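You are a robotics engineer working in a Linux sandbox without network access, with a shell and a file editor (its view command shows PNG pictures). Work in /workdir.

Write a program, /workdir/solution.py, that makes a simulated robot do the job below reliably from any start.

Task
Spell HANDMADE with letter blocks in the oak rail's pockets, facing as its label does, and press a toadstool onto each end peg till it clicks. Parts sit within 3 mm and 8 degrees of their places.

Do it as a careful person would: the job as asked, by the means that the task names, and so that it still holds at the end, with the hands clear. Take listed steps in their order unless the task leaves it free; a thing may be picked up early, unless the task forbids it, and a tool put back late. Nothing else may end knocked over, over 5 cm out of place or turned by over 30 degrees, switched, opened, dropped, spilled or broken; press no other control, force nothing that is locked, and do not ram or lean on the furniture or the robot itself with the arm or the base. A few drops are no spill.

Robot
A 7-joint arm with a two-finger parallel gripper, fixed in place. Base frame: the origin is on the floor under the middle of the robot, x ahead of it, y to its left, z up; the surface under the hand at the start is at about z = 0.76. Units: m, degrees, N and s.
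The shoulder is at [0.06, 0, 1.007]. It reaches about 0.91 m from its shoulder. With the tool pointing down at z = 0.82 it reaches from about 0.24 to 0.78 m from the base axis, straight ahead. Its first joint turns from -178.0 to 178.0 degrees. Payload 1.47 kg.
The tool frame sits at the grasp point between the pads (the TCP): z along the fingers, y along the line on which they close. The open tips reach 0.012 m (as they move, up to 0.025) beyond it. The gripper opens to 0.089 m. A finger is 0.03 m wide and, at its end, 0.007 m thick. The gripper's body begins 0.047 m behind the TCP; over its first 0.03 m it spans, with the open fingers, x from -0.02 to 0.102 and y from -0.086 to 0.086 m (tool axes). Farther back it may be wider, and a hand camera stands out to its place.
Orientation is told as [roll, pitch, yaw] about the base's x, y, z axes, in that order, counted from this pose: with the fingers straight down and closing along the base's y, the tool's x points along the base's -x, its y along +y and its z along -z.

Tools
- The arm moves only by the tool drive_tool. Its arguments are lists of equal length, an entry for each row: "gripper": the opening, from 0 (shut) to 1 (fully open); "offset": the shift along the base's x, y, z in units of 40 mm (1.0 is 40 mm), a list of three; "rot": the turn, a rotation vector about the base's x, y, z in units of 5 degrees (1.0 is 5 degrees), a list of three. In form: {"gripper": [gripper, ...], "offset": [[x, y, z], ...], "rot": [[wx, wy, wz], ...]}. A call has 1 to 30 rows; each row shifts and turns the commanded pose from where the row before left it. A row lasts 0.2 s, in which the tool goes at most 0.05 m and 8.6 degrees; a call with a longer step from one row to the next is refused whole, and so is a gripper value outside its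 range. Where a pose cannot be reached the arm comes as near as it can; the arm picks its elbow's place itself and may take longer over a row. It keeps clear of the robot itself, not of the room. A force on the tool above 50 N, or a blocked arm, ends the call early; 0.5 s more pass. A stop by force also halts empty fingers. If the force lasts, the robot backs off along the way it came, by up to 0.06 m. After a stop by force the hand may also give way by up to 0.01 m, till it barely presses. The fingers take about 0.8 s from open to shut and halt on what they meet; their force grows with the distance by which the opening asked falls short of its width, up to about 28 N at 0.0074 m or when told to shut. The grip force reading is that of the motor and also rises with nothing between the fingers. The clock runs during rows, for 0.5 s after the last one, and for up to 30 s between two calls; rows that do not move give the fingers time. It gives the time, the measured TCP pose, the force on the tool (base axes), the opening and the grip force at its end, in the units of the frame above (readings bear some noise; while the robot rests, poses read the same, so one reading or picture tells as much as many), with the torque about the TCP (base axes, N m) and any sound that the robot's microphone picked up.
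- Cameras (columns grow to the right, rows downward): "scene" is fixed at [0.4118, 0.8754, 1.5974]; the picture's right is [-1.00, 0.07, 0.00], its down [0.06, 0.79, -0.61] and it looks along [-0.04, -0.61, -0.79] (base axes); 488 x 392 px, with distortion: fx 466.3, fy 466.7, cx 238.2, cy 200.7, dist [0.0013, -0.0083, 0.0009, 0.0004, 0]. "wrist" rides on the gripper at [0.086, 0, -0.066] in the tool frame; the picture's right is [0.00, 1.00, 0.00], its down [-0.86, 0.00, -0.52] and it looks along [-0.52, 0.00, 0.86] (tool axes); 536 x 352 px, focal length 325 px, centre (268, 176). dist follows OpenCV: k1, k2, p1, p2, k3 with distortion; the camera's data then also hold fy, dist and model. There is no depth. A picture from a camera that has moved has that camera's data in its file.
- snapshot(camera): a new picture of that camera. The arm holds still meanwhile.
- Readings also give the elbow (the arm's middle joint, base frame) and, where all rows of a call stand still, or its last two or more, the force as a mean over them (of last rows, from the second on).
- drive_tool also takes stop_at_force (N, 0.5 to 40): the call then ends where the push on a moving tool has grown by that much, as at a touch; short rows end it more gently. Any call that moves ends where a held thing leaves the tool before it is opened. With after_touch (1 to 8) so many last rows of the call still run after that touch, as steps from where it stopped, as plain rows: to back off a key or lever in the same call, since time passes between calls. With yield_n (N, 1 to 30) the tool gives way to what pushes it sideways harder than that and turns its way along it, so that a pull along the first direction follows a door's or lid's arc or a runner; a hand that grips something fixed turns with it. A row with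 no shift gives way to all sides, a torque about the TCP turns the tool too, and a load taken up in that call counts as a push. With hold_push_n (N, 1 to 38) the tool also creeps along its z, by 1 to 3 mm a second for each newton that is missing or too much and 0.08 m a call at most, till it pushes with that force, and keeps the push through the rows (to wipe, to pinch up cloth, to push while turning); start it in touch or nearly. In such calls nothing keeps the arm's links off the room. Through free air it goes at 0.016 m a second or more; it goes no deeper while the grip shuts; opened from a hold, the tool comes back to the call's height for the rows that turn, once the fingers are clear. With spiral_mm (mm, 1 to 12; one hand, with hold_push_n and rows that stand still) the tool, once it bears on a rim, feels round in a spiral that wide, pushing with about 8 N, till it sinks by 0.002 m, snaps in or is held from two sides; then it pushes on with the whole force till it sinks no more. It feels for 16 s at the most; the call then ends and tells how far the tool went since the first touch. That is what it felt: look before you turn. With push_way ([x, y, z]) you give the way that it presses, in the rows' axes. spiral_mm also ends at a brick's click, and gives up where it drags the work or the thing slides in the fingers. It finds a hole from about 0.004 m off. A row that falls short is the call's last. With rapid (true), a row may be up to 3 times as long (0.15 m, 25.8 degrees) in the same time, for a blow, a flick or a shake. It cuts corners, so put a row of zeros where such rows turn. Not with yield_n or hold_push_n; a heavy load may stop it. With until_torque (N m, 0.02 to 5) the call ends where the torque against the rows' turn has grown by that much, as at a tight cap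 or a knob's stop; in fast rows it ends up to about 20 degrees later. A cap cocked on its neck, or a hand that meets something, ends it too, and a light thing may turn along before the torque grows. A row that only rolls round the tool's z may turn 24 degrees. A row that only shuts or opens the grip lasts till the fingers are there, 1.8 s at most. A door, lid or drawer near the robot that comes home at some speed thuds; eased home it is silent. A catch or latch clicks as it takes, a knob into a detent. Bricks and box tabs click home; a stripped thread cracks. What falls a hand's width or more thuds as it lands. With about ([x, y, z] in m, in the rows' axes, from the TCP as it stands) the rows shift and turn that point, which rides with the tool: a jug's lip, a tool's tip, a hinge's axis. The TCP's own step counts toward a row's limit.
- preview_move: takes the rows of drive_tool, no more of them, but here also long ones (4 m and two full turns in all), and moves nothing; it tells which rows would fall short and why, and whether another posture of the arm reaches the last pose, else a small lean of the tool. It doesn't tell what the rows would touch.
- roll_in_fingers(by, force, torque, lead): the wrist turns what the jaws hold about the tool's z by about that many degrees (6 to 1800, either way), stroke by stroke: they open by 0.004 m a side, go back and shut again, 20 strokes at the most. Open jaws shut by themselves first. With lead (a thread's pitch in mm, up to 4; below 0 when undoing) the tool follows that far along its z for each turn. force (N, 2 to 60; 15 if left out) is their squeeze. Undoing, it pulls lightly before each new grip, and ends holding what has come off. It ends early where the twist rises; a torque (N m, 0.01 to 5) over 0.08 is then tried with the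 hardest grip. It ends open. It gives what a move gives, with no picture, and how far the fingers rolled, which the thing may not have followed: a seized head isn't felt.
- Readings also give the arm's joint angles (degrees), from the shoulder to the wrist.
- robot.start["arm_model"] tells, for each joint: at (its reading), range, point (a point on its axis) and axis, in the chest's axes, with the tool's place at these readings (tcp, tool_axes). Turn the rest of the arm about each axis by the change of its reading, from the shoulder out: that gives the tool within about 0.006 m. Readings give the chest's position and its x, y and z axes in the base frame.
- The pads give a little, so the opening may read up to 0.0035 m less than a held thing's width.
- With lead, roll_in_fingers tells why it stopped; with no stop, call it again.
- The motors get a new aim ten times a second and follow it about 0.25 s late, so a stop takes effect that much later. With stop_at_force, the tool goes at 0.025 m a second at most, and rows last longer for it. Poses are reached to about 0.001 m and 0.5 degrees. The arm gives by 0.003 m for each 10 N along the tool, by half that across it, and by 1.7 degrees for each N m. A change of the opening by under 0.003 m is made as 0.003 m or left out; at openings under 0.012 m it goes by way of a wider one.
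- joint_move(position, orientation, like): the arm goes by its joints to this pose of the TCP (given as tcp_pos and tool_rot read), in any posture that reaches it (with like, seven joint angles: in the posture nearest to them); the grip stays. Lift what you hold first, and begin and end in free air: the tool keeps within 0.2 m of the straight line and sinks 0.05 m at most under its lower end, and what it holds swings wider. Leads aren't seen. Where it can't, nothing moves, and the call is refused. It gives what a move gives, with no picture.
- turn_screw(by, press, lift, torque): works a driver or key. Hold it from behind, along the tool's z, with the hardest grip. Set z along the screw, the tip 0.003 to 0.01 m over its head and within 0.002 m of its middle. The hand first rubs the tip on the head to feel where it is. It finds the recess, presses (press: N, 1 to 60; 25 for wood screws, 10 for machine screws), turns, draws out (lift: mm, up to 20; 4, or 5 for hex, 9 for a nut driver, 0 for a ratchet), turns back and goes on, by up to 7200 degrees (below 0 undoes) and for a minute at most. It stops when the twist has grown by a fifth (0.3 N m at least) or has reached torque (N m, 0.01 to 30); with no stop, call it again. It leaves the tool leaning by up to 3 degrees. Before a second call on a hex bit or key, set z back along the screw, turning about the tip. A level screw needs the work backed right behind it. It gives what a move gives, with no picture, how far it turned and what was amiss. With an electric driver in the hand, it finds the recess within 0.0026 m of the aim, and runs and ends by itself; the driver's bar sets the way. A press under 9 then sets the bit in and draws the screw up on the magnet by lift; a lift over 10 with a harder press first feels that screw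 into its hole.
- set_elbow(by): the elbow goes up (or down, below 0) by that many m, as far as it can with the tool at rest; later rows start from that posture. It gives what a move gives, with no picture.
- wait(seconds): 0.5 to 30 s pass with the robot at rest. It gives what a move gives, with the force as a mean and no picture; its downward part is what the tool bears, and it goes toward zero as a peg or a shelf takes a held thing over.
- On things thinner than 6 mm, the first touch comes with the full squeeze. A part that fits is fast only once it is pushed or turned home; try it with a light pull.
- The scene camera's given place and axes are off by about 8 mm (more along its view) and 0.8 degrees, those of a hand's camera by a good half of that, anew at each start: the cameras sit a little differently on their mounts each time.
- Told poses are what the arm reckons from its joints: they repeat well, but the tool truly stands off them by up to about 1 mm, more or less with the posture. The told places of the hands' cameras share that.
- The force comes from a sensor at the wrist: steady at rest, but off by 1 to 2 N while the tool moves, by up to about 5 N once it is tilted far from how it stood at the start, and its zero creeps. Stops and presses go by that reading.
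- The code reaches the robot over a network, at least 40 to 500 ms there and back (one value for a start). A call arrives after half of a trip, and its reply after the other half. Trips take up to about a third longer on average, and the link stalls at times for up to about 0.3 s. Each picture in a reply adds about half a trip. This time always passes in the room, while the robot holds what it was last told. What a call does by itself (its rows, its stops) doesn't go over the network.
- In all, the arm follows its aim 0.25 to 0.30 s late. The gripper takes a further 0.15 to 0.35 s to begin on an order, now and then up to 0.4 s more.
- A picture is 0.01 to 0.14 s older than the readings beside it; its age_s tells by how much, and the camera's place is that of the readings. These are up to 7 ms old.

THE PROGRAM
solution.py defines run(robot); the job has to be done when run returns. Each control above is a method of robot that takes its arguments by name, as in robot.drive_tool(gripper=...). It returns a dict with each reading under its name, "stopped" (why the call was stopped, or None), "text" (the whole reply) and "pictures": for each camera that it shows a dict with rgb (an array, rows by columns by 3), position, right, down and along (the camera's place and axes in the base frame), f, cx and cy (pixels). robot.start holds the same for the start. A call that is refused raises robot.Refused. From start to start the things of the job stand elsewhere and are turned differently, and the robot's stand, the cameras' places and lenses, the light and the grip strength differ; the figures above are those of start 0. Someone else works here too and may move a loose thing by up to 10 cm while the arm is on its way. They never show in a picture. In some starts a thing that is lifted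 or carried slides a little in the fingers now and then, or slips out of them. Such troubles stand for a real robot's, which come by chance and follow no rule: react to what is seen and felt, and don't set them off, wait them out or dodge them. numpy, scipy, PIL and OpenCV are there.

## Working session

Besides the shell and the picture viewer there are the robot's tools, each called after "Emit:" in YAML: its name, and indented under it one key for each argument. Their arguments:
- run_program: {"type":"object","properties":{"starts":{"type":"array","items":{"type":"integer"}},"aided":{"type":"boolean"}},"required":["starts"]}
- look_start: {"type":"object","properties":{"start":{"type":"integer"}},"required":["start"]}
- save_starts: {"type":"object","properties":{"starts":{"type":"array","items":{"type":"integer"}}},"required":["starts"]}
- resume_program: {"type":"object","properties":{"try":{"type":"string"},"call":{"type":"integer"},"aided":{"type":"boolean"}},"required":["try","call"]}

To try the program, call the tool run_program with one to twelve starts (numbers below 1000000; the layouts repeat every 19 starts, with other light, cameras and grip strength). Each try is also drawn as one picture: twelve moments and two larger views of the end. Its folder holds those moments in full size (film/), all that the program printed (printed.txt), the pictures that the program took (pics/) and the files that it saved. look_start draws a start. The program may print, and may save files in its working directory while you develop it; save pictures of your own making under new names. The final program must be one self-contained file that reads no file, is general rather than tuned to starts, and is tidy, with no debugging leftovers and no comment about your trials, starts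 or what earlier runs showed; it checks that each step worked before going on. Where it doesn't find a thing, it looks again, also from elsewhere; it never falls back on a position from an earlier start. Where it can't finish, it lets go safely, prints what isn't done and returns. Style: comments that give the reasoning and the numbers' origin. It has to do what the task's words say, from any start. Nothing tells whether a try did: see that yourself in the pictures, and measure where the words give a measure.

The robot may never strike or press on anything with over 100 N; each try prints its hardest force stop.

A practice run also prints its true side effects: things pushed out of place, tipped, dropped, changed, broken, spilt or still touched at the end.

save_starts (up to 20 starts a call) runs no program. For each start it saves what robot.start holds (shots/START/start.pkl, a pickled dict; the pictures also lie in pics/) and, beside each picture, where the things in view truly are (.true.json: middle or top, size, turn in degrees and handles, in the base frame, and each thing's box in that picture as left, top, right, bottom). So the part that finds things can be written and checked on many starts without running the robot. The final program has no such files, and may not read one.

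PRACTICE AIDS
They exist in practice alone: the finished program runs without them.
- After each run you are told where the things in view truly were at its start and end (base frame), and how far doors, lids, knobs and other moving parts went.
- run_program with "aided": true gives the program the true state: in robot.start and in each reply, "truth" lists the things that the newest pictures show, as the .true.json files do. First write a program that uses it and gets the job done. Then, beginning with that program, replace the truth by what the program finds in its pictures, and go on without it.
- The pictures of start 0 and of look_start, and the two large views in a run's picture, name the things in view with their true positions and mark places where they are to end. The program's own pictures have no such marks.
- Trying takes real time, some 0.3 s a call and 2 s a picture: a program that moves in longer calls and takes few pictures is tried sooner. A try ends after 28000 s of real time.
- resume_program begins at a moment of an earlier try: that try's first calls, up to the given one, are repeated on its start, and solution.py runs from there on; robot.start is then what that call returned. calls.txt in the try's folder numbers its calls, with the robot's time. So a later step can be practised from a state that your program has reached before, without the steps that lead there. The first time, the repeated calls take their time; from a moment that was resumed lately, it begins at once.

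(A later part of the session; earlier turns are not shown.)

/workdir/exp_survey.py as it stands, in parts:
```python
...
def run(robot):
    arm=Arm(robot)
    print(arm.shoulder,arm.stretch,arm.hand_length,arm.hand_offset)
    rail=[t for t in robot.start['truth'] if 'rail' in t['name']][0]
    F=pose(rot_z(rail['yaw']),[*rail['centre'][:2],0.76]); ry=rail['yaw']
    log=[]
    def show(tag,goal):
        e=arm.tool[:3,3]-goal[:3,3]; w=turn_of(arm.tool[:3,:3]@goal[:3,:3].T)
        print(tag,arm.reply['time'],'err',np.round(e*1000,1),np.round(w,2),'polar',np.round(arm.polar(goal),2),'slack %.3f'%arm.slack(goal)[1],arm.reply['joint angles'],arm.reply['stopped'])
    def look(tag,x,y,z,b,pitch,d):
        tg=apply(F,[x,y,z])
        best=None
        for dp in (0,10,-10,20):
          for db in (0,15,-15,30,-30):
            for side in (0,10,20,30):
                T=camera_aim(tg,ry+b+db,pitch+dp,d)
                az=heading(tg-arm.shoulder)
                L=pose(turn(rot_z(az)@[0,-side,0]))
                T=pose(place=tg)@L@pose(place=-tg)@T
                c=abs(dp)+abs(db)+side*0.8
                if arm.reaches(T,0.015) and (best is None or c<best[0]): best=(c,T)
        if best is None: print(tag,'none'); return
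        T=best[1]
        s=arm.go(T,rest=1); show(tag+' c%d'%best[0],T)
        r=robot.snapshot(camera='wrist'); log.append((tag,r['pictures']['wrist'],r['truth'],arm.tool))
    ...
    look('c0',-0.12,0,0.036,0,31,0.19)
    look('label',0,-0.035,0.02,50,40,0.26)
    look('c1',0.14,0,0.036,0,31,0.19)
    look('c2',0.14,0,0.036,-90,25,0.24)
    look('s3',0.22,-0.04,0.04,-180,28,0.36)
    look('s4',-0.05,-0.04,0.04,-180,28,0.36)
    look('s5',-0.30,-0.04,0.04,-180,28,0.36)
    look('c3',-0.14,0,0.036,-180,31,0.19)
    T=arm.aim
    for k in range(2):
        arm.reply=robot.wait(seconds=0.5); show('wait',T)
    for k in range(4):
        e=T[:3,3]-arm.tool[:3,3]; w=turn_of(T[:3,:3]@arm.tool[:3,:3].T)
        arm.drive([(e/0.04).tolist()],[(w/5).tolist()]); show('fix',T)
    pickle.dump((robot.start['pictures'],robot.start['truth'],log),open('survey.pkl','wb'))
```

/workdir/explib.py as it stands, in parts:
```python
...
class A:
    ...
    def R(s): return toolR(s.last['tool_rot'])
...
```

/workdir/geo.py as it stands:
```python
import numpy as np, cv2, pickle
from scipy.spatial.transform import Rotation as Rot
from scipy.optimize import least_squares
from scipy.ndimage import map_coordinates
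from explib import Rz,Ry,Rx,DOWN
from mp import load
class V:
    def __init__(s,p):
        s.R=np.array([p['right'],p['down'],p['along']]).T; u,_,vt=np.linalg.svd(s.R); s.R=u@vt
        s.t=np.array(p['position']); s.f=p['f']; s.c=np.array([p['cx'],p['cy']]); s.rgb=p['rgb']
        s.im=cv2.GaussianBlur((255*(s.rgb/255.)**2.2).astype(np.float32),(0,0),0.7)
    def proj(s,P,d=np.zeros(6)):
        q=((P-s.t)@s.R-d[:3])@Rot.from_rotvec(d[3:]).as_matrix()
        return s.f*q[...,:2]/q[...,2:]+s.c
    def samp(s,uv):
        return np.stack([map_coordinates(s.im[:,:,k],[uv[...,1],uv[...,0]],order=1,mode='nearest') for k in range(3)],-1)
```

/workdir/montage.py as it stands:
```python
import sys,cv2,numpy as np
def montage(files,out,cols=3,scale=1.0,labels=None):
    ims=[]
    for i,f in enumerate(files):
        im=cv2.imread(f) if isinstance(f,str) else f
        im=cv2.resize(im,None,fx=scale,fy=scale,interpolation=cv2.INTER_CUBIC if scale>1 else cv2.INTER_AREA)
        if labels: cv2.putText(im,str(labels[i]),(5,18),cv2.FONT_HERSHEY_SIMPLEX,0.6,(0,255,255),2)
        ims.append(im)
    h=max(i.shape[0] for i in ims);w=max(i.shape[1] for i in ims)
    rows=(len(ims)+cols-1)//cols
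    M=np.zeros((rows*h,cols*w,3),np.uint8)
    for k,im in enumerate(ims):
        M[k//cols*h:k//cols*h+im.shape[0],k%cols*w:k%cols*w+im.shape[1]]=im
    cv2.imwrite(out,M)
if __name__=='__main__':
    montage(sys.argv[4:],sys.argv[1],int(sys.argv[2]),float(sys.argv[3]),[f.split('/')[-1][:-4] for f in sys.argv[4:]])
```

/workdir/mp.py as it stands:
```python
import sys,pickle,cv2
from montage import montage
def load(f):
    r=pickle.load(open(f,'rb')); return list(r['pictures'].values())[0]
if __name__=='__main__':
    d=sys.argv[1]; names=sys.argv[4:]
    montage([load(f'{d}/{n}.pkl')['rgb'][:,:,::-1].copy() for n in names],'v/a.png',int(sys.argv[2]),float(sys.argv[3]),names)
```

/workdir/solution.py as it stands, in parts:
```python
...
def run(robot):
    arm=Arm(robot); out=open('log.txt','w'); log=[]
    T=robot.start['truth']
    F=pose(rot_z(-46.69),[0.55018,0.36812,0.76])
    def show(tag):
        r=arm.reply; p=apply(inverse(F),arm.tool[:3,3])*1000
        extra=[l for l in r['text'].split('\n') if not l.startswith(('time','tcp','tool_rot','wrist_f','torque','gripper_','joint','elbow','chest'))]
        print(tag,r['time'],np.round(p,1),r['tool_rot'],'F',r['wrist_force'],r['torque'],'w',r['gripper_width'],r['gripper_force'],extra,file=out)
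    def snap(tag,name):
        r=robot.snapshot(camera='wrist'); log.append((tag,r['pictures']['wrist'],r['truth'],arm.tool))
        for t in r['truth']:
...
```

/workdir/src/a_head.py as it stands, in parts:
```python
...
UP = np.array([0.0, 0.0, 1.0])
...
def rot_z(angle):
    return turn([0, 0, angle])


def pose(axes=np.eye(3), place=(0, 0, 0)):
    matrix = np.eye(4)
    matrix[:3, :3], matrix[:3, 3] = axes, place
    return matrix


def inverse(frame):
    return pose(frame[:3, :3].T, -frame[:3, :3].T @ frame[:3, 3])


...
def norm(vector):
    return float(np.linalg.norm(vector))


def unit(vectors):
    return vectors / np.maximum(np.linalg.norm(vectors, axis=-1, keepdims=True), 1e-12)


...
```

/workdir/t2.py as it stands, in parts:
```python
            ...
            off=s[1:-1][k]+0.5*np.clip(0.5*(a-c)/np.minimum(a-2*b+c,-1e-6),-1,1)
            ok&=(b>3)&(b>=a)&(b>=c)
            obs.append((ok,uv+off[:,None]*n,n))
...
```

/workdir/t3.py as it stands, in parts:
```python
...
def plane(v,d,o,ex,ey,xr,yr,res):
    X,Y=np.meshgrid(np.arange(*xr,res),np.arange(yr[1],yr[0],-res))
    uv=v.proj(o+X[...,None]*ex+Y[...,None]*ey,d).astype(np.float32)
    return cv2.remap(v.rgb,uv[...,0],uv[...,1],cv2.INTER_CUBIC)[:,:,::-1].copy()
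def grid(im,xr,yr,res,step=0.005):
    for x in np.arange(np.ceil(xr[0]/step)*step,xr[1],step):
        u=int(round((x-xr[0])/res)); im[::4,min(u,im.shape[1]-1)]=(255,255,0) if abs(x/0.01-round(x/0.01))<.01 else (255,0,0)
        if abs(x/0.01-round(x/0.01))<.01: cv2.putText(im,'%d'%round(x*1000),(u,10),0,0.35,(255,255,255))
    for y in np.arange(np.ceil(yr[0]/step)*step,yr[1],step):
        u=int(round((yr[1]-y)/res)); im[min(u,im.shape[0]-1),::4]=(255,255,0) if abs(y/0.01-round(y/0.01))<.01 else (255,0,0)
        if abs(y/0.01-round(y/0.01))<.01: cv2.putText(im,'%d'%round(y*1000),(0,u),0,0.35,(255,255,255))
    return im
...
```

View /workdir/v/a.png

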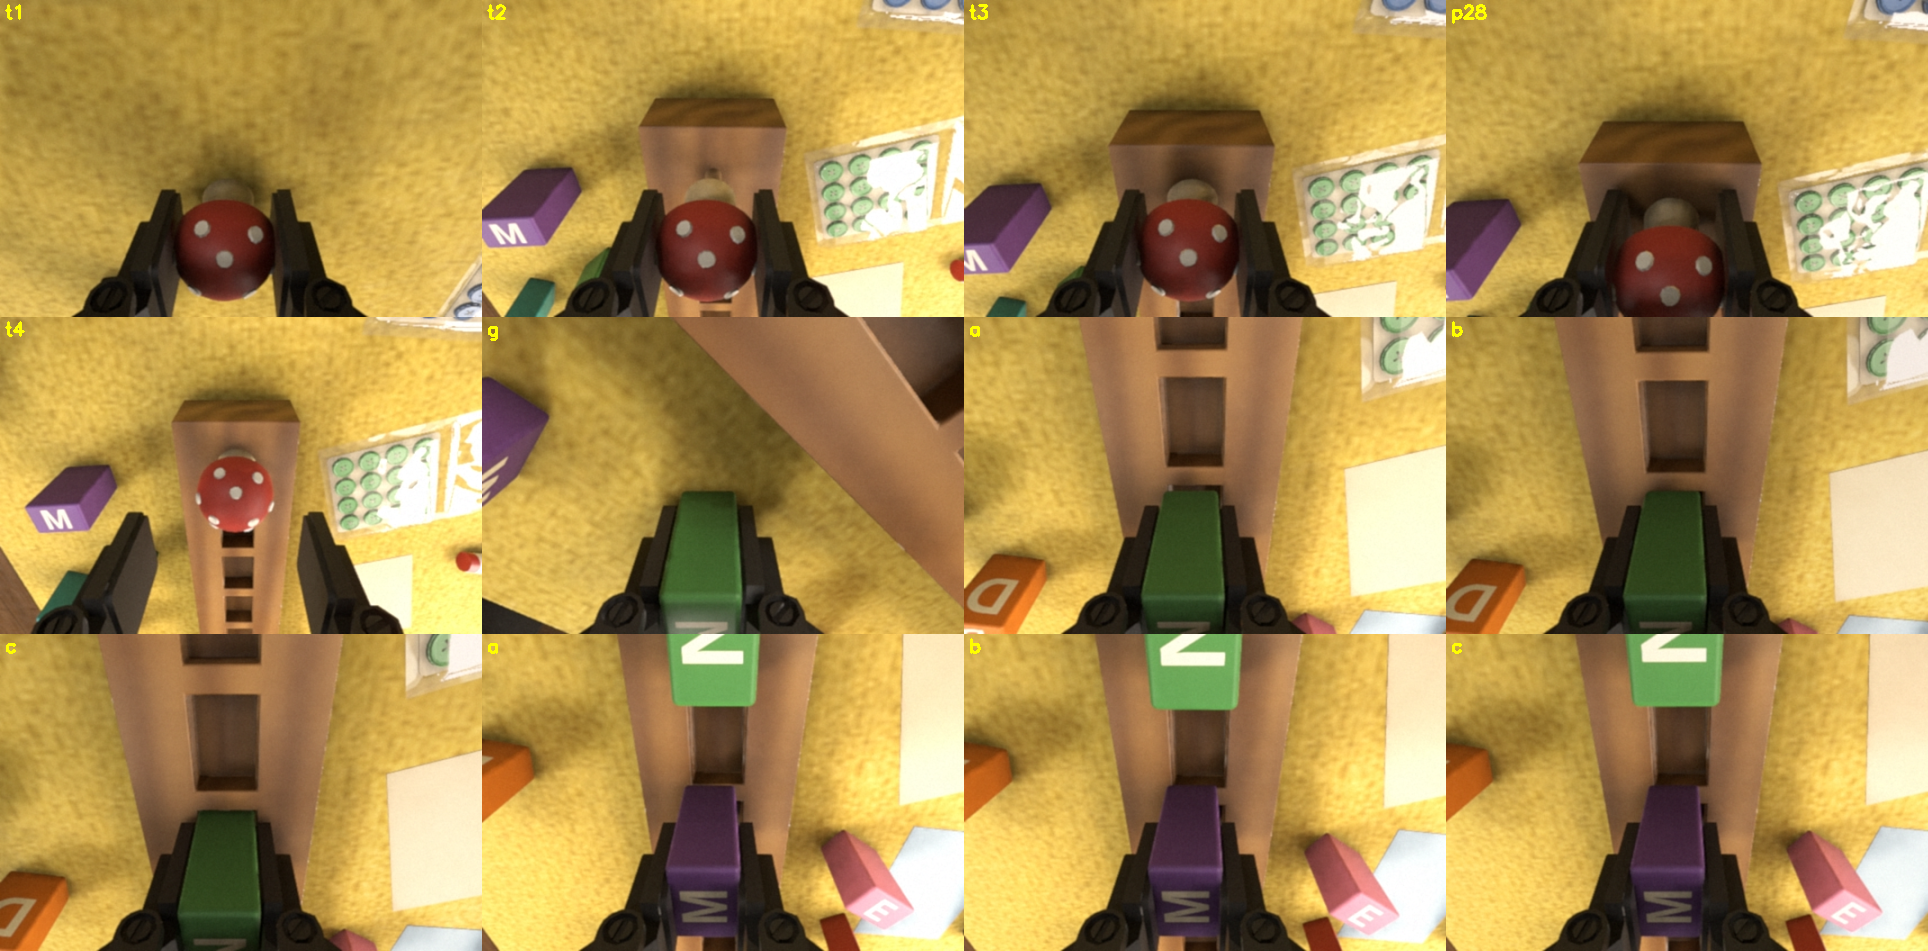

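```bash
cd /workdir && sed -i 's/(255\*(s.rgb\/255.)\*\*2.2).astype/s.rgb.astype/' geo.py && sed -i 's/ok&=(b>3)/ok\&=(b>8)/' t2.py && python3 t2.py runs/004_start0 runs/004_start34 | grep rail && cat > t4.py <<'E'
from t3 import *
from montage import montage
names={'red':'H','blue':'A','green':'N','orange':'D','purple':'M','pink':'E','teal':'F','black':'W'}
best={}
for run in ('runs/004_start34','runs/004_start0'):
    x=pickle.load(open(run+'/cal.pkl','rb'));p,t,log=pickle.load(open(run+'/survey.pkl','rb'))
    for i,l in enumerate(log):
        v=V(l[1]);d=x[4:10]+x[13+6*i:19+6*i]
        for t in l[2]:
            if 'letter' not in t['name']: continue
            k=names[t['name'].split()[0]];R=rot_z(t['yaw']);c=np.array(t['centre'])
            for face,o,n,ey in(('top',c+UP*.024,UP,R[:,1]),('front',c-R[:,1]*.011-UP*.001,-R[:,1],UP)):
                uv=v.proj(o,d)
                if not(30<uv[0]<506 and 30<uv[1]<215): continue
                q=(unit(v.t-o)@n)/norm(v.t-o)*(1.3 if '34' in run else 1)
                if q>best.get((face,k),(0,))[0]: best[face,k]=(q,v,d,o,R[:,0],ey)
ims=[]
for face in('top','front'):
    for k in 'HANDMEFW':
        if (face,k) in best:
            q,v,d,o,ex,ey=best[face,k]; xr=(-.02,.02);yr=(-.015,.015) if face=='top' else (-.028,.028)
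            ims.append(grid(plane(v,d,o,ex,ey,xr,yr,.00017),xr,yr,.00017))
        else: ims.append(np.zeros((10,10,3),np.uint8))
x=pickle.load(open('runs/004_start0/cal.pkl','rb'))
a=[]
for n,w in(('closed',0),('b4',.022),('b1',.0488),('t1',.089)):
    v=V(load(f'runs/003_start0/{n}.pkl'))
    # tool frame from the told camera
    al=np.radians(31.2); Rc=np.array([[0,1,0],[-np.cos(al),0,-np.sin(al)],[-np.sin(al),0,np.cos(al)]]).T
    Rt=v.R@Rc.T; tt=v.t-Rt@[0.088,0,-0.0667]
    xr=(-.01,.07);yr=(-.035,.03)
    a.append(grid(plane(v,x[4:10],tt+Rt[:,0]*.015,Rt[:,1],Rt[:,2],xr,yr,.00017),xr,yr,.00017))
montage(ims,'v/a.png',8,1);montage([np.uint8(255*(i/255)**.6) for i in a],'v/b.png',4,1)
A=cv2.imread('v/a.png');B=cv2.imread('v/b.png');w=min(A.shape[1],B.shape[1]);cv2.imwrite('v/a.png',np.vstack([A[:180,:w],A[330:,:w],B[:,:w]]))
p,t,log=pickle.load(open('runs/004_start0/survey.pkl','rb'))
for l in log[:4]:
    v=V(l[1]);print(np.round(inverse(l[3])@pose(v.R,v.t),4)[:3].ravel())
E
python3 t4.py
```

```text
runs/004_start0 rail [550.18 368.12 798.4 ] -46.68707711168722 cam [6.   2.18 0.14] [-0.01  0.13  0.03] geo [44.02 35.1  22.87]
runs/004_start34 rail [431.16 532.8  798.78] -44.84169503102928 cam [ 0.93 -1.64 -5.45] [-0.31  0.62 -0.03] geo [44.05 35.56 23.53]
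[ 2.100e-03 -8.556e-01 -5.177e-01  8.710e-02  1.000e+00  1.500e-03
  1.400e-03 -9.000e-04 -4.000e-04 -5.177e-01  8.556e-01 -6.670e-02]
[ 7.000e-04 -8.562e-01 -5.167e-01  8.680e-02  1.000e+00  9.000e-04
 -1.000e-04 -9.000e-04  5.000e-04 -5.167e-01  8.562e-01 -6.680e-02]
[ 6.000e-04 -8.562e-01 -5.166e-01  8.710e-02  1.000e+00  7.000e-04
 -0.000e+00 -9.000e-04  4.000e-04 -5.166e-01  8.562e-01 -6.670e-02]
[ 2.500e-03 -8.555e-01 -5.178e-01  8.740e-02  1.000e+00  2.000e-03
  1.400e-03 -1.000e-03 -2.000e-04 -5.178e-01  8.555e-01 -6.680e-02]
```

View /workdir/v/a.png

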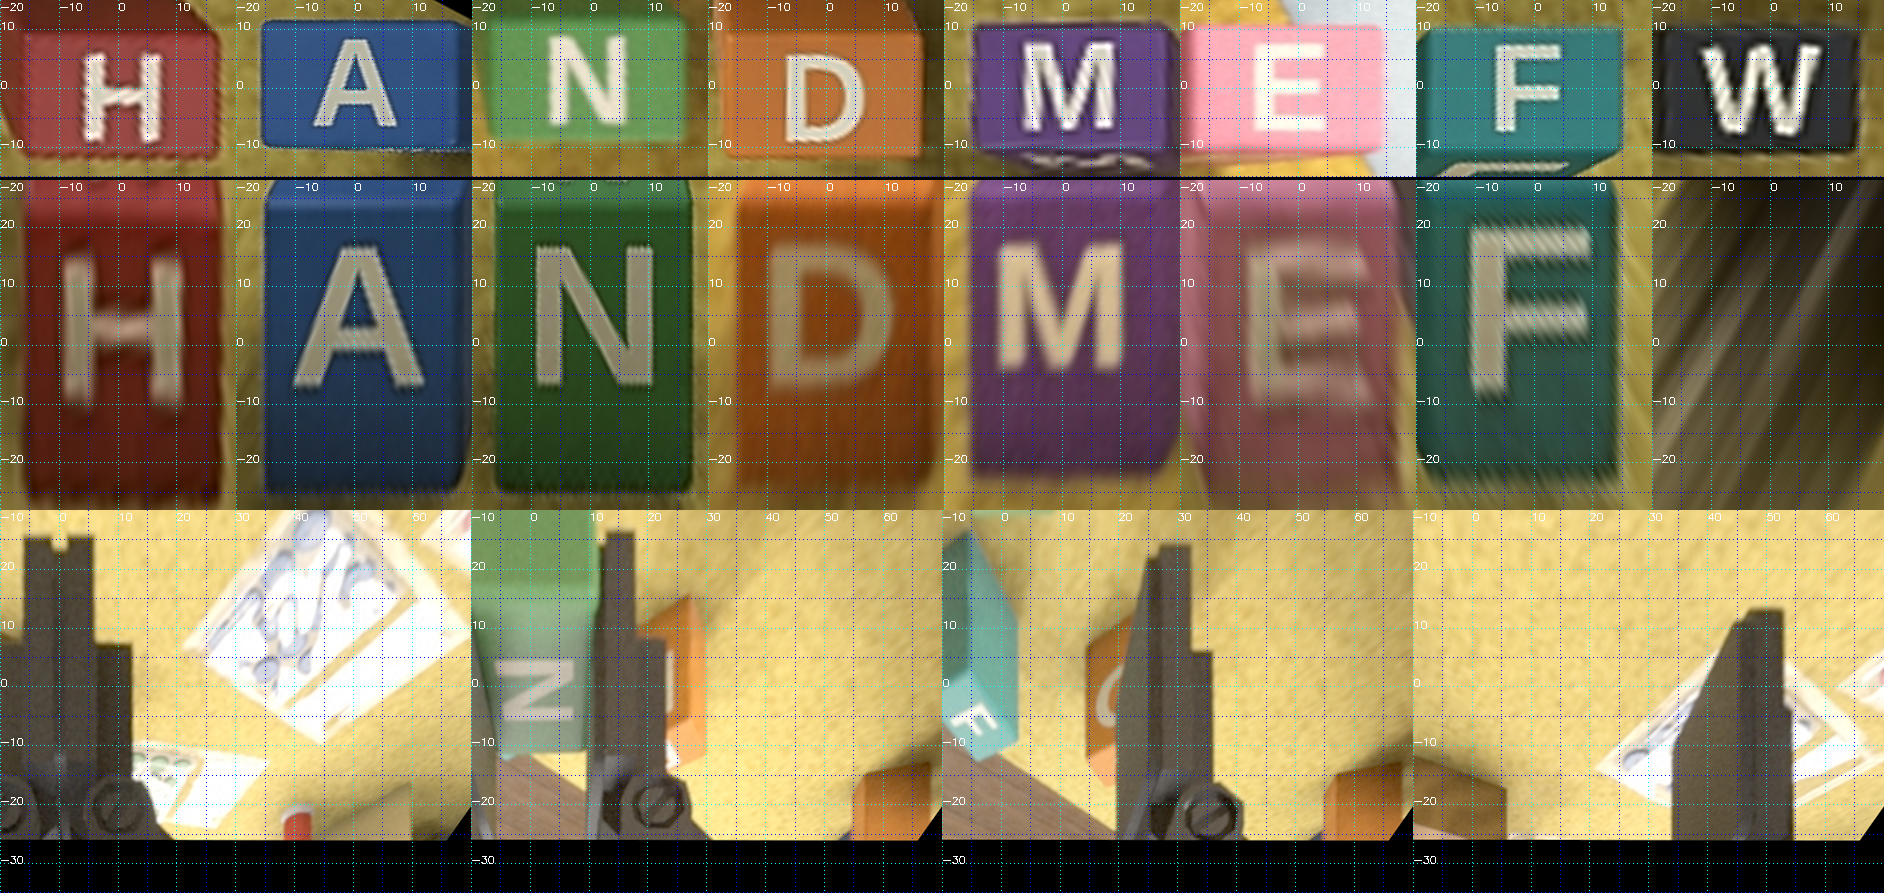

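```bash
cd /workdir && python3 - <<'E'
s=open('exp_survey.py').read()
s=s.replace("    print(arm.shoulder,arm.stretch,arm.hand_length,arm.hand_offset)\n","    out=open('log.txt','w')\n")
s=s.replace("arm.reply['stopped'])","arm.reply['stopped'],file=out)").replace("print(tag,'none')","print(tag,'none',file=out)")
s=s[:s.index("    T=arm.aim\n")]+"    pickle.dump((robot.start['pictures'],robot.start['truth'],log),open('survey.pkl','wb'))\n"
open('exp_survey.py','w').write(s)
E
cat src/a_head.py src/b_arm.py exp_survey.py > solution.py
```

```text
(no output)
```

Emit:
run_program:
  starts: [1,22,43,5,7,27,48,11,32,16]
  aided: true

```text
start 1: the program ran to its end; ended at 26 s after 22 calls; force stops 0; side effects: none; picture: runs/006_start1/film.png
truly, at the start (base frame, m): oak sign rail middle [0.318, 0.365, 0.785], turned -47.0 degrees; red letter block middle [0.598, 0.118, 0.785], turned -140.0 degrees; blue letter block middle [0.008, 0.472, 0.785], turned -176.0 degrees; green letter block middle [0.5, 0.317, 0.785], turned 114.0 degrees; orange letter block middle [0.587, 0.037, 0.785], turned 143.0 degrees; purple letter block middle [0.036, 0.533, 0.785], turned 57.0 degrees; blue letter block middle [0.385, 0.19, 0.785], turned -144.0 degrees; orange letter block middle [0.091, 0.383, 0.785], turned -172.0 degrees; pink letter block middle [0.407, 0.127, 0.785], turned 149.0 degrees; wooden toadstool middle [0.138, 0.567, 0.783], turned 62.0 degrees; wooden toadstool middle [0.531, 0.157, 0.783], turned -52.0 degrees; teal letter block middle [0.226, 0.262, 0.785], turned -65.0 degrees; blue gift card middle [0.573, 0.354, 0.76], turned -54.0 degrees
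truly, at the end (base frame, m): oak sign rail middle [0.318, 0.365, 0.785], turned -47.0 degrees; red letter block middle [0.598, 0.118, 0.785], turned -140.0 degrees; blue letter block middle [0.008, 0.472, 0.785], turned -176.0 degrees; green letter block middle [0.5, 0.317, 0.785], turned 114.0 degrees; orange letter block middle [0.587, 0.037, 0.785], turned 143.0 degrees; purple letter block middle [0.036, 0.533, 0.785], turned 57.0 degrees; orange letter block middle [0.091, 0.383, 0.785], turned -172.0 degrees; wooden toadstool middle [0.138, 0.567, 0.783], turned 62.0 degrees; wooden toadstool middle [0.531, 0.157, 0.783], turned -52.0 degrees; bag of carded green buttons middle [0.358, 0.55, 0.765], turned -31.0 degrees; black letter block middle [0.078, 0.488, 0.785], turned -39.0 degrees; teal letter block middle [0.226, 0.262, 0.785], turned -65.0 degrees; bag of carded blue buttons middle [0.268, 0.658, 0.765], turned -50.0 degrees; cream gift card middle [0.456, 0.442, 0.76], turned -31.0 degrees; thread spool middle [0.435, 0.661, 0.781], turned -45.0 degrees; bag of carded red buttons middle [0.244, 0.774, 0.765], turned -41.0 degrees

start 22: the program ran to its end; ended at 29 s after 22 calls; force stops 0; side effects: none; picture: runs/006_start22/film.png
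truly, at the start (base frame, m): oak sign rail middle [0.479, 0.421, 0.785], turned -44.0 degrees; red letter block middle [0.647, 0.173, 0.785], turned 171.0 degrees; blue letter block middle [0.222, 0.631, 0.785], turned 98.0 degrees; green letter block middle [0.483, 0.523, 0.785], turned 59.0 degrees; orange letter block middle [0.631, 0.375, 0.785], turned 100.0 degrees; purple letter block middle [0.256, 0.764, 0.785], turned -119.0 degrees; blue letter block middle [0.445, 0.315, 0.785], turned 158.0 degrees; orange letter block middle [0.129, 0.571, 0.785], turned 114.0 degrees; pink letter block middle [0.48, 0.243, 0.785], turned -161.0 degrees; wooden toadstool middle [0.268, 0.464, 0.783], turned 142.0 degrees; wooden toadstool middle [0.527, 0.186, 0.783], turned 138.0 degrees; teal letter block middle [0.332, 0.368, 0.785], turned -65.0 degrees; black letter block middle [0.184, 0.594, 0.785], turned -39.0 degrees
truly, at the end (base frame, m): oak sign rail middle [0.479, 0.421, 0.785], turned -44.0 degrees; red letter block middle [0.647, 0.173, 0.785], turned 171.0 degrees; blue letter block middle [0.222, 0.631, 0.785], turned 98.0 degrees; green letter block middle [0.483, 0.523, 0.785], turned 59.0 degrees; orange letter block middle [0.631, 0.375, 0.785], turned 100.0 degrees; blue letter block middle [0.445, 0.315, 0.785], turned 158.0 degrees; orange letter block middle [0.129, 0.571, 0.785], turned 114.0 degrees; pink letter block middle [0.48, 0.243, 0.785], turned -161.0 degrees; wooden toadstool middle [0.268, 0.464, 0.783], turned 142.0 degrees; wooden toadstool middle [0.527, 0.186, 0.783], turned 138.0 degrees; teal letter block middle [0.332, 0.368, 0.785], turned -65.0 degrees; bag of carded green buttons middle [0.464, 0.656, 0.765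], turned -31.0 degrees; cream gift card middle [0.562, 0.548, 0.76], turned -31.0 degrees; black letter block middle [0.184, 0.594, 0.785], turned -39.0 degrees; bag of carded blue buttons middle [0.374, 0.764, 0.765], turned -50.0 degrees; marker pen middle [0.618, 0.676, 0.769], turned 35.0 degrees

start 43: the program ran to its end; ended at 27 s after 22 calls; force stops 0; side effects: none; picture: runs/006_start43/film.png
truly, at the start (base frame, m): oak sign rail middle [0.293, 0.411, 0.785], turned -44.0 degrees; red letter block middle [0.397, 0.168, 0.785], turned -38.0 degrees; blue letter block middle [0.087, 0.51, 0.785], turned -141.0 degrees; green letter block middle [-0.035, 0.604, 0.785], turned 169.0 degrees; orange letter block middle [0.273, 0.214, 0.785], turned 141.0 degrees; purple letter block middle [0.091, 0.734, 0.785], turned -142.0 degrees; blue letter block middle [0.265, 0.306, 0.785], turned 131.0 degrees; orange letter block middle [0.217, 0.356, 0.785], turned -76.0 degrees; pink letter block middle [0.43, 0.379, 0.785], turned 106.0 degrees; wooden toadstool middle [0.132, 0.43, 0.783], turned 4.0 degrees; wooden toadstool middle [0.559, 0.173, 0.783], turned 110.0 degrees; weighing bowl middle [0.605, 0.293, 0.783], turned -45.0 degrees; blue gift card middle [0.502, 0.424, 0.76], turned -54.0 degrees; teal letter block middle [0.156, 0.332, 0.785], turned -65.0 degrees; cream gift card middle [0.385, 0.513, 0.76], turned -31.0 degrees; rubber stamp middle [0.654, 0.421, 0.799], turned -45.0 degrees
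truly, at the end (base frame, m): oak sign rail middle [0.293, 0.411, 0.785], turned -44.0 degrees; red letter block middle [0.397, 0.168, 0.785], turned -38.0 degrees; blue letter block middle [0.087, 0.51, 0.785], turned -141.0 degrees; green letter block middle [-0.035, 0.604, 0.785], turned 169.0 degrees; orange letter block middle [0.273, 0.214, 0.785], turned 141.0 degrees; purple letter block middle [0.091, 0.734, 0.785], turned -142.0 degrees; blue letter block middle [0.265, 0.306, 0.785], turned 131.0 degrees; orange letter block middle [0.217, 0.356, 0.785], turned -76.0 degrees; pink letter block middle [0.43, 0.379, 0.785], turned 106.0 degrees; wooden toadstool middle [0.132, 0.43, 0.783], turned 4.0 degrees; wooden toadstool middle [0.559, 0.173, 0.783], turned 110.0 degrees; bag of carded green buttons middle [0.288, 0.62, 0.765], turned -31.0 degrees; teal letter block middle [0.156, 0.332, 0.785], turned -65.0 degrees; cream gift card middle [0.385, 0.513, 0.76], turned -31.0 degrees; black letter block middle [0.007, 0.559, 0.785], turned -39.0 degrees; bag of carded blue buttons middle [0.198, 0.728, 0.765], turned -50.0 degrees

start 5: the program ran to its end; ended at 29 s after 22 calls; force stops 0; side effects: none; picture: runs/006_start5/film.png
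truly, at the start (base frame, m): oak sign rail middle [0.293, 0.411, 0.785], turned -44.0 degrees; red letter block middle [0.397, 0.168, 0.785], turned -38.0 degrees; blue letter block middle [0.086, 0.51, 0.785], turned -141.0 degrees; green letter block middle [-0.035, 0.604, 0.785], turned 169.0 degrees; orange letter block middle [0.273, 0.214, 0.785], turned 141.0 degrees; purple letter block middle [0.091, 0.735, 0.785], turned -142.0 degrees; blue letter block middle [0.265, 0.306, 0.785], turned 131.0 degrees; orange letter block middle [0.217, 0.357, 0.785], turned -76.0 degrees; pink letter block middle [0.429, 0.379, 0.785], turned 106.0 degrees; wooden toadstool middle [0.132, 0.43, 0.783], turned 4.0 degrees; wooden toadstool middle [0.559, 0.173, 0.783], turned 110.0 degrees; black letter block middle [0.007, 0.559, 0.785], turned -39.0 degrees; teal letter block middle [0.155, 0.332, 0.785], turned -65.0 degrees; bag of carded green buttons middle [0.288, 0.62, 0.765], turned -31.0 degrees; bag of carded blue buttons middle [0.198, 0.728, 0.765], turned -50.0 degrees; cream gift card middle [0.385, 0.513, 0.76], turned -31.0 degrees
truly, at the end (base frame, m): oak sign rail middle [0.293, 0.411, 0.785], turned -44.0 degrees; red letter block middle [0.397, 0.168, 0.785], turned -38.0 degrees; blue letter block middle [0.086, 0.51, 0.785], turned -141.0 degrees; green letter block middle [-0.035, 0.604, 0.785], turned 169.0 degrees; orange letter block middle [0.273, 0.214, 0.785], turned 141.0 degrees; purple letter block middle [0.091, 0.735, 0.785], turned -142.0 degrees; blue letter block middle [0.265, 0.306, 0.785], turned 131.0 degrees; orange letter block middle [0.217, 0.357, 0.785], turned -76.0 degrees; pink letter block middle [0.429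, 0.379, 0.785], turned 106.0 degrees; wooden toadstool middle [0.132, 0.43, 0.783], turned 4.0 degrees; wooden toadstool middle [0.559, 0.173, 0.783], turned 110.0 degrees; bag of carded green buttons middle [0.288, 0.62, 0.765], turned -31.0 degrees; teal letter block middle [0.155, 0.332, 0.785], turned -65.0 degrees; cream gift card middle [0.385, 0.513, 0.76], turned -31.0 degrees; black letter block middle [0.007, 0.559, 0.785], turned -39.0 degrees; bag of carded blue buttons middle [0.198, 0.728, 0.765], turned -50.0 degrees

start 7: the program ran to its end; ended at 31 s after 22 calls; force stops 0; side effects: none; picture: runs/006_start7/film.png
truly, at the start (base frame, m): oak sign rail middle [0.392, 0.449, 0.785], turned -45.0 degrees; red letter block middle [0.542, 0.423, 0.785], turned -124.0 degrees; blue letter block middle [0.083, 0.557, 0.785], turned -82.0 degrees; green letter block middle [0.204, 0.516, 0.785], turned 120.0 degrees; orange letter block middle [0.468, 0.172, 0.785], turned 127.0 degrees; purple letter block middle [0.415, 0.526, 0.785], turned 96.0 degrees; blue letter block middle [0.407, 0.303, 0.785], turned -137.0 degrees; orange letter block middle [0.157, 0.464, 0.785], turned -85.0 degrees; pink letter block middle [0.563, 0.114, 0.785], turned 72.0 degrees; wooden toadstool middle [0.156, 0.687, 0.783], turned 136.0 degrees; wooden toadstool middle [0.458, 0.269, 0.783], turned -151.0 degrees; teal letter block middle [0.261, 0.368, 0.785], turned -65.0 degrees
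truly, at the end (base frame, m): oak sign rail middle [0.392, 0.449, 0.785], turned -45.0 degrees; red letter block middle [0.542, 0.423, 0.785], turned -124.0 degrees; blue letter block middle [0.083, 0.557, 0.785], turned -82.0 degrees; green letter block middle [0.204, 0.516, 0.785], turned 120.0 degrees; orange letter block middle [0.468, 0.172, 0.785], turned 127.0 degrees; purple letter block middle [0.415, 0.526, 0.785], turned 96.0 degrees; orange letter block middle [0.157, 0.464, 0.785], turned -85.0 degrees; pink letter block middle [0.563, 0.114, 0.785], turned 72.0 degrees; wooden toadstool middle [0.156, 0.687, 0.783], turned 136.0 degrees; bag of carded green buttons middle [0.394, 0.656, 0.765], turned -31.0 degrees; teal letter block middle [0.261, 0.368, 0.785], turned -65.0 degrees; black letter block middle [0.113, 0.594, 0.785], turned -39.0 degrees; cream gift card middle [0.491, 0.548, 0.76], turned -31.0 degrees; bag of carded blue buttons middle [0.304, 0.764, 0.765], turned -50.0 degrees; thread spool middle [0.47, 0.767, 0.781], turned -45.0 degrees; marker pen middle [0.548, 0.676, 0.769], turned 35.0 degrees

start 27: the program ran to its end; ended at 32 s after 22 calls; force stops 0; side effects: none; picture: runs/006_start27/film.png
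truly, at the start (base frame, m): oak sign rail middle [0.357, 0.343, 0.785], turned -45.0 degrees; red letter block middle [0.417, 0.167, 0.785], turned -167.0 degrees; blue letter block middle [0.162, 0.575, 0.785], turned -151.0 degrees; green letter block middle [0.308, 0.291, 0.785], turned -32.0 degrees; orange letter block middle [0.524, 0.294, 0.785], turned -23.0 degrees; purple letter block middle [0.289, 0.222, 0.785], turned -145.0 degrees; blue letter block middle [0.37, 0.211, 0.785], turned 158.0 degrees; orange letter block middle [0.461, 0.338, 0.785], turned 51.0 degrees; pink letter block middle [0.467, 0.132, 0.785], turned -102.0 degrees; wooden toadstool middle [0.027, 0.525, 0.783], turned -140.0 degrees; wooden toadstool middle [0.561, 0.134, 0.783], turned -131.0 degrees; cream gift card middle [0.456, 0.442, 0.76], turned -31.0 degrees; teal letter block middle [0.226, 0.262, 0.785], turned -65.0 degrees; blue gift card middle [0.573, 0.354, 0.76], turned -54.0 degrees; bag of carded green buttons middle [0.359, 0.549, 0.765], turned -31.0 degrees; marker pen middle [0.513, 0.569, 0.769], turned 35.0 degrees
truly, at the end (base frame, m): oak sign rail middle [0.357, 0.343, 0.785], turned -45.0 degrees; red letter block middle [0.417, 0.167, 0.785], turned -167.0 degrees; blue letter block middle [0.162, 0.575, 0.785], turned -151.0 degrees; green letter block middle [0.308, 0.291, 0.785], turned -32.0 degrees; purple letter block middle [0.289, 0.222, 0.785], turned -145.0 degrees; blue letter block middle [0.37, 0.211, 0.785], turned 158.0 degrees; pink letter block middle [0.467, 0.132, 0.785], turned -102.0 degrees; wooden toadstool middle [0.027, 0.525, 0.783], turned -140.0 degrees; bag of carded green buttons middle [0.359, 0.549,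 0.765], turned -31.0 degrees; teal letter block middle [0.226, 0.262, 0.785], turned -65.0 degrees; black letter block middle [0.078, 0.488, 0.785], turned -39.0 degrees; cream gift card middle [0.456, 0.442, 0.76], turned -31.0 degrees; bag of carded blue buttons middle [0.269, 0.658, 0.765], turned -50.0 degrees; thread spool middle [0.435, 0.661, 0.781], turned -45.0 degrees; marker pen middle [0.513, 0.569, 0.769], turned 35.0 degrees; blue gift card middle [0.573, 0.354, 0.76], turned -54.0 degrees

start 48: the program ran to its end; ended at 32 s after 22 calls; force stops 0; side effects: none; picture: runs/006_start48/film.png
truly, at the start (base frame, m): oak sign rail middle [0.4, 0.375, 0.785], turned -44.0 degrees; red letter block middle [0.574, 0.08, 0.785], turned 6.0 degrees; blue letter block middle [0.273, 0.374, 0.785], turned -168.0 degrees; green letter block middle [0.405, 0.186, 0.785], turned -104.0 degrees; orange letter block middle [0.328, 0.235, 0.785], turned 33.0 degrees; purple letter block middle [0.163, 0.583, 0.785], turned -148.0 degrees; blue letter block middle [0.529, 0.35, 0.785], turned -34.0 degrees; orange letter block middle [0.122, 0.429, 0.785], turned -132.0 degrees; pink letter block middle [0.622, 0.188, 0.785], turned 57.0 degrees; wooden toadstool middle [0.202, 0.353, 0.783], turned 149.0 degrees; wooden toadstool middle [0.517, 0.135, 0.783], turned -132.0 degrees; teal letter block middle [0.262, 0.297, 0.785], turned -65.0 degrees; black letter block middle [0.113, 0.523, 0.785], turned -39.0 degrees; bag of carded green buttons middle [0.394, 0.585, 0.765], turned -31.0 degrees; cream gift card middle [0.491, 0.477, 0.76], turned -31.0 degrees; bag of carded blue buttons middle [0.304, 0.693, 0.765], turned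 -50.0 degrees
truly, at the end (base frame, m): oak sign rail middle [0.4, 0.375, 0.785], turned -44.0 degrees; red letter block middle [0.574, 0.08, 0.785], turned 6.0 degrees; blue letter block middle [0.273, 0.374, 0.785], turned -168.0 degrees; green letter block middle [0.405, 0.186, 0.785], turned -104.0 degrees; orange letter block middle [0.328, 0.235, 0.785], turned 33.0 degrees; purple letter block middle [0.163, 0.583, 0.785], turned -148.0 degrees; blue letter block middle [0.529, 0.35, 0.785], turned -34.0 degrees; orange letter block middle [0.122, 0.429, 0.785], turned -132.0 degrees; pink letter block middle [0.622, 0.188, 0.785], turned 57.0 degrees; wooden toadstool middle [0.202, 0.353, 0.783], turned 149.0 degrees; wooden toadstool middle [0.517, 0.135, 0.783], turned -132.0 degrees; bag of carded green buttons middle [0.394, 0.585, 0.765], turned -31.0 degrees; teal letter block middle [0.262, 0.297, 0.785], turned -65.0 degrees; cream gift card middle [0.491, 0.477, 0.76], turned -31.0 degrees; black letter block middle [0.113, 0.523, 0.785], turned -39.0 degrees; bag of carded blue buttons middle [0.304, 0.693, 0.765], turned -50.0 degrees

start 11: the program ran to its end; ended at 39 s after 22 calls; force stops 0; side effects: none; picture: runs/006_start11/film.png
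truly, at the start (base frame, m): oak sign rail middle [0.463, 0.449, 0.785], turned -45.0 degrees; red letter block middle [0.71, 0.257, 0.785], turned 114.0 degrees; blue letter block middle [0.17, 0.525, 0.785], turned -31.0 degrees; green letter block middle [0.368, 0.444, 0.785], turned 80.0 degrees; orange letter block middle [0.521, 0.251, 0.785], turned 20.0 degrees; purple letter block middle [0.257, 0.549, 0.785], turned 73.0 degrees; blue letter block middle [0.259, 0.464, 0.785], turned 72.0 degrees; orange letter block middle [0.293, 0.419, 0.785], turned -63.0 degrees; pink letter block middle [0.403, 0.302, 0.785], turned -170.0 degrees; wooden toadstool middle [0.263, 0.713, 0.783], turned -148.0 degrees; wooden toadstool middle [0.453, 0.342, 0.783], turned 38.0 degrees; teal letter block middle [0.332, 0.368, 0.785], turned -65.0 degrees; black letter block middle [0.184, 0.594, 0.785], turned -39.0 degrees; bag of carded green buttons middle [0.464, 0.656, 0.765], turned -31.0 degrees
truly, at the end (base frame, m): oak sign rail middle [0.463, 0.449, 0.785], turned -45.0 degrees; red letter block middle [0.71, 0.257, 0.785], turned 114.0 degrees; blue letter block middle [0.17, 0.525, 0.785], turned -31.0 degrees; green letter block middle [0.368, 0.444, 0.785], turned 80.0 degrees; orange letter block middle [0.521, 0.251, 0.785], turned 20.0 degrees; purple letter block middle [0.257, 0.549, 0.785], turned 73.0 degrees; blue letter block middle [0.259, 0.464, 0.785], turned 72.0 degrees; orange letter block middle [0.293, 0.419, 0.785], turned -63.0 degrees; pink letter block middle [0.403, 0.302, 0.785], turned -170.0 degrees; wooden toadstool middle [0.263, 0.713, 0.783], turned -148.0 degrees; wooden toadstool middle [0.453, 0.342, 0.783],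 turned 38.0 degrees; bag of carded green buttons middle [0.464, 0.656, 0.765], turned -31.0 degrees; teal letter block middle [0.332, 0.368, 0.785], turned -65.0 degrees; black letter block middle [0.184, 0.594, 0.785], turned -39.0 degrees; cream gift card middle [0.562, 0.548, 0.76], turned -31.0 degrees; bag of carded blue buttons middle [0.374, 0.764, 0.765], turned -50.0 degrees

start 32: the program ran to its end; ended at 29 s after 22 calls; force stops 0; side effects: none; picture: runs/006_start32/film.png
truly, at the start (base frame, m): oak sign rail middle [0.401, 0.491, 0.785], turned -45.0 degrees; red letter block middle [0.555, 0.465, 0.785], turned 88.0 degrees; blue letter block middle [0.224, 0.512, 0.785], turned 63.0 degrees; green letter block middle [0.41, 0.377, 0.785], turned -142.0 degrees; orange letter block middle [0.579, 0.204, 0.785], turned -158.0 degrees; purple letter block middle [0.24, 0.74, 0.785], turned -64.0 degrees; blue letter block middle [0.469, 0.325, 0.785], turned -55.0 degrees; orange letter block middle [0.286, 0.481, 0.785], turned -23.0 degrees; pink letter block middle [0.414, 0.284, 0.785], turned -102.0 degrees; wooden toadstool middle [0.115, 0.574, 0.783], turned 127.0 degrees; wooden toadstool middle [0.651, 0.278, 0.783], turned -151.0 degrees; teal letter block middle [0.297, 0.403, 0.785], turned -65.0 degrees; black letter block middle [0.148, 0.629, 0.785], turned -39.0 degrees
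truly, at the end (base frame, m): oak sign rail middle [0.401, 0.491, 0.785], turned -45.0 degrees; red letter block middle [0.555, 0.465, 0.785], turned 88.0 degrees; blue letter block middle [0.224, 0.512, 0.785], turned 63.0 degrees; green letter block middle [0.41, 0.377, 0.785], turned -142.0 degrees; orange letter block middle [0.579, 0.204, 0.785], turned -158.0 degrees; purple letter block middle [0.24, 0.74, 0.785], turned -64.0 degrees; blue letter block middle [0.469, 0.325, 0.785], turned -55.0 degrees; orange letter block middle [0.286, 0.481, 0.785], turned -23.0 degrees; wooden toadstool middle [0.115, 0.574, 0.783], turned 127.0 degrees; wooden toadstool middle [0.651, 0.278, 0.783], turned -151.0 degrees; bag of carded green buttons middle [0.429, 0.691, 0.765], turned -31.0 degrees; black letter block middle [0.148, 0.629, 0.785], turned -39.0 degrees; bag of carded blue buttons middle [0.339, 0.799, 0.765], turned -50.0 degrees; cream gift card middle [0.527, 0.584, 0.76], turned -31.0 degrees; thread spool middle [0.505, 0.803, 0.781], turned -45.0 degrees; marker pen middle [0.583, 0.711, 0.769], turned 35.0 degrees

start 16: the program ran to its end; ended at 32 s after 22 calls; force stops 0; side effects: none; picture: runs/006_start16/film.png
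truly, at the start (base frame, m): oak sign rail middle [0.475, 0.281, 0.785], turned -44.0 degrees; red letter block middle [0.605, -0.06, 0.785], turned -85.0 degrees; blue letter block middle [0.211, 0.501, 0.785], turned 0.0 degrees; green letter block middle [0.588, 0.287, 0.785], turned 174.0 degrees; orange letter block middle [0.719, -0.018, 0.785], turned 163.0 degrees; purple letter block middle [0.263, 0.468, 0.785], turned 66.0 degrees; blue letter block middle [0.268, 0.261, 0.785], turned -36.0 degrees; orange letter block middle [0.23, 0.413, 0.785], turned -96.0 degrees; pink letter block middle [0.464, 0.128, 0.785], turned -48.0 degrees; wooden toadstool middle [0.128, 0.417, 0.783], turned -173.0 degrees; wooden toadstool middle [0.545, 0.064, 0.783], turned -40.0 degrees; black letter block middle [0.184, 0.453, 0.785], turned -39.0 degrees; bag of carded blue buttons middle [0.375, 0.622, 0.765], turned -50.0 degrees; teal letter block middle [0.332, 0.226, 0.785], turned -65.0 degrees; bag of carded green buttons middle [0.464, 0.514, 0.765], turned -31.0 degrees
truly, at the end (base frame, m): oak sign rail middle [0.475, 0.281, 0.785], turned -44.0 degrees; red letter block middle [0.605, -0.06, 0.785], turned -85.0 degrees; blue letter block middle [0.211, 0.501, 0.785], turned 0.0 degrees; orange letter block middle [0.719, -0.018, 0.785], turned 163.0 degrees; purple letter block middle [0.263, 0.468, 0.785], turned 66.0 degrees; blue letter block middle [0.268, 0.261, 0.785], turned -36.0 degrees; orange letter block middle [0.23, 0.413, 0.785], turned -96.0 degrees; pink letter block middle [0.464, 0.128, 0.785], turned -48.0 degrees; wooden toadstool middle [0.128, 0.417, 0.783], turned -173.0 degrees; wooden toadstool middle [0.545, 0.064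, 0.783], turned -40.0 degrees; teal letter block middle [0.332, 0.226, 0.785], turned -65.0 degrees; bag of carded green buttons middle [0.464, 0.514, 0.765], turned -31.0 degrees; cream gift card middle [0.562, 0.407, 0.76], turned -31.0 degrees; black letter block middle [0.184, 0.453, 0.785], turned -39.0 degrees; bag of carded blue buttons middle [0.375, 0.622, 0.765], turned -50.0 degrees; marker pen middle [0.619, 0.534, 0.769], turned 35.0 degrees
```

```bash
cd /workdir; grep -h -E 'none|stopp|short' runs/006*/log.txt | cut -c1-200 | head; cat > t5.py <<'E'
import pickle,glob,numpy as np,cv2,colorsys
exec(open('src/a_head.py').read())
from geo import V
rows={}
for f in sorted(glob.glob('runs/*/survey.pkl')):
    p,t0,log=pickle.load(open(f,'rb'))
    cl=[]
    for l in log:
        v=V(l[1]); hsv=cv2.cvtColor(v.im/255,cv2.COLOR_RGB2HSV)
        m=(hsv[...,0]>38)&(hsv[...,0]<68)&(hsv[...,1]>.4)&(hsv[...,2]>.25)
        cl.append(np.median(v.im[m],0))
    cl=np.array(cl); c=np.median(cl/cl[:,1:2],0)
    print(f[5:-11],np.round(np.median(cl,0)),np.round(c,3),np.round(np.ptp(cl/cl[:,1:2],axis=0),3),np.round([cl[:,1].min(),cl[:,1].max()]))
E
python3 t5.py;  python3 -c "
import pickle,glob
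from montage import *
fs=sorted(glob.glob('runs/*/survey.pkl'))
montage([pickle.load(open(f,'rb'))[2][7][1]['rgb'][:,:,::-1].copy() for f in fs],'v/a.png',4,0.9,[f[5:-11] for f in fs])"
```

```text
004_start0 [222. 183.  82.] [1.216 1.    0.444] [0.023 0.    0.013] [157. 206.]
004_start34 [156. 138.  64.] [1.128 1.    0.463] [0.015 0.    0.013] [120. 156.]
006_start1 [183. 159.  74.] [1.15  1.    0.473] [0.012 0.    0.014] [136. 179.]
006_start11 [226. 202. 100.] [1.118 1.    0.495] [0.043 0.    0.018] [174. 231.]
006_start16 [200. 175.  86.] [1.141 1.    0.488] [0.02  0.    0.017] [158. 202.]
006_start22 [220. 193.  90.] [1.167 1.    0.467] [0.074 0.    0.055] [157. 222.]
006_start27 [198. 164.  73.] [1.205 1.    0.442] [0.033 0.    0.016] [148. 198.]
006_start32 [166. 138.  63.] [1.206 1.    0.452] [0.013 0.    0.021] [119. 153.]
006_start43 [172. 144.  71.] [1.191 1.    0.491] [0.017 0.    0.025] [113. 156.]
006_start48 [194. 172.  80.] [1.131 1.    0.467] [0.007 0.    0.012] [156. 197.]
006_start5 [187. 159.  76.] [1.175 1.    0.483] [0.016 0.    0.024] [140. 178.]
006_start7 [191. 165.  78.] [1.156 1.    0.47 ] [0.006 0.    0.015] [145. 184.]
```

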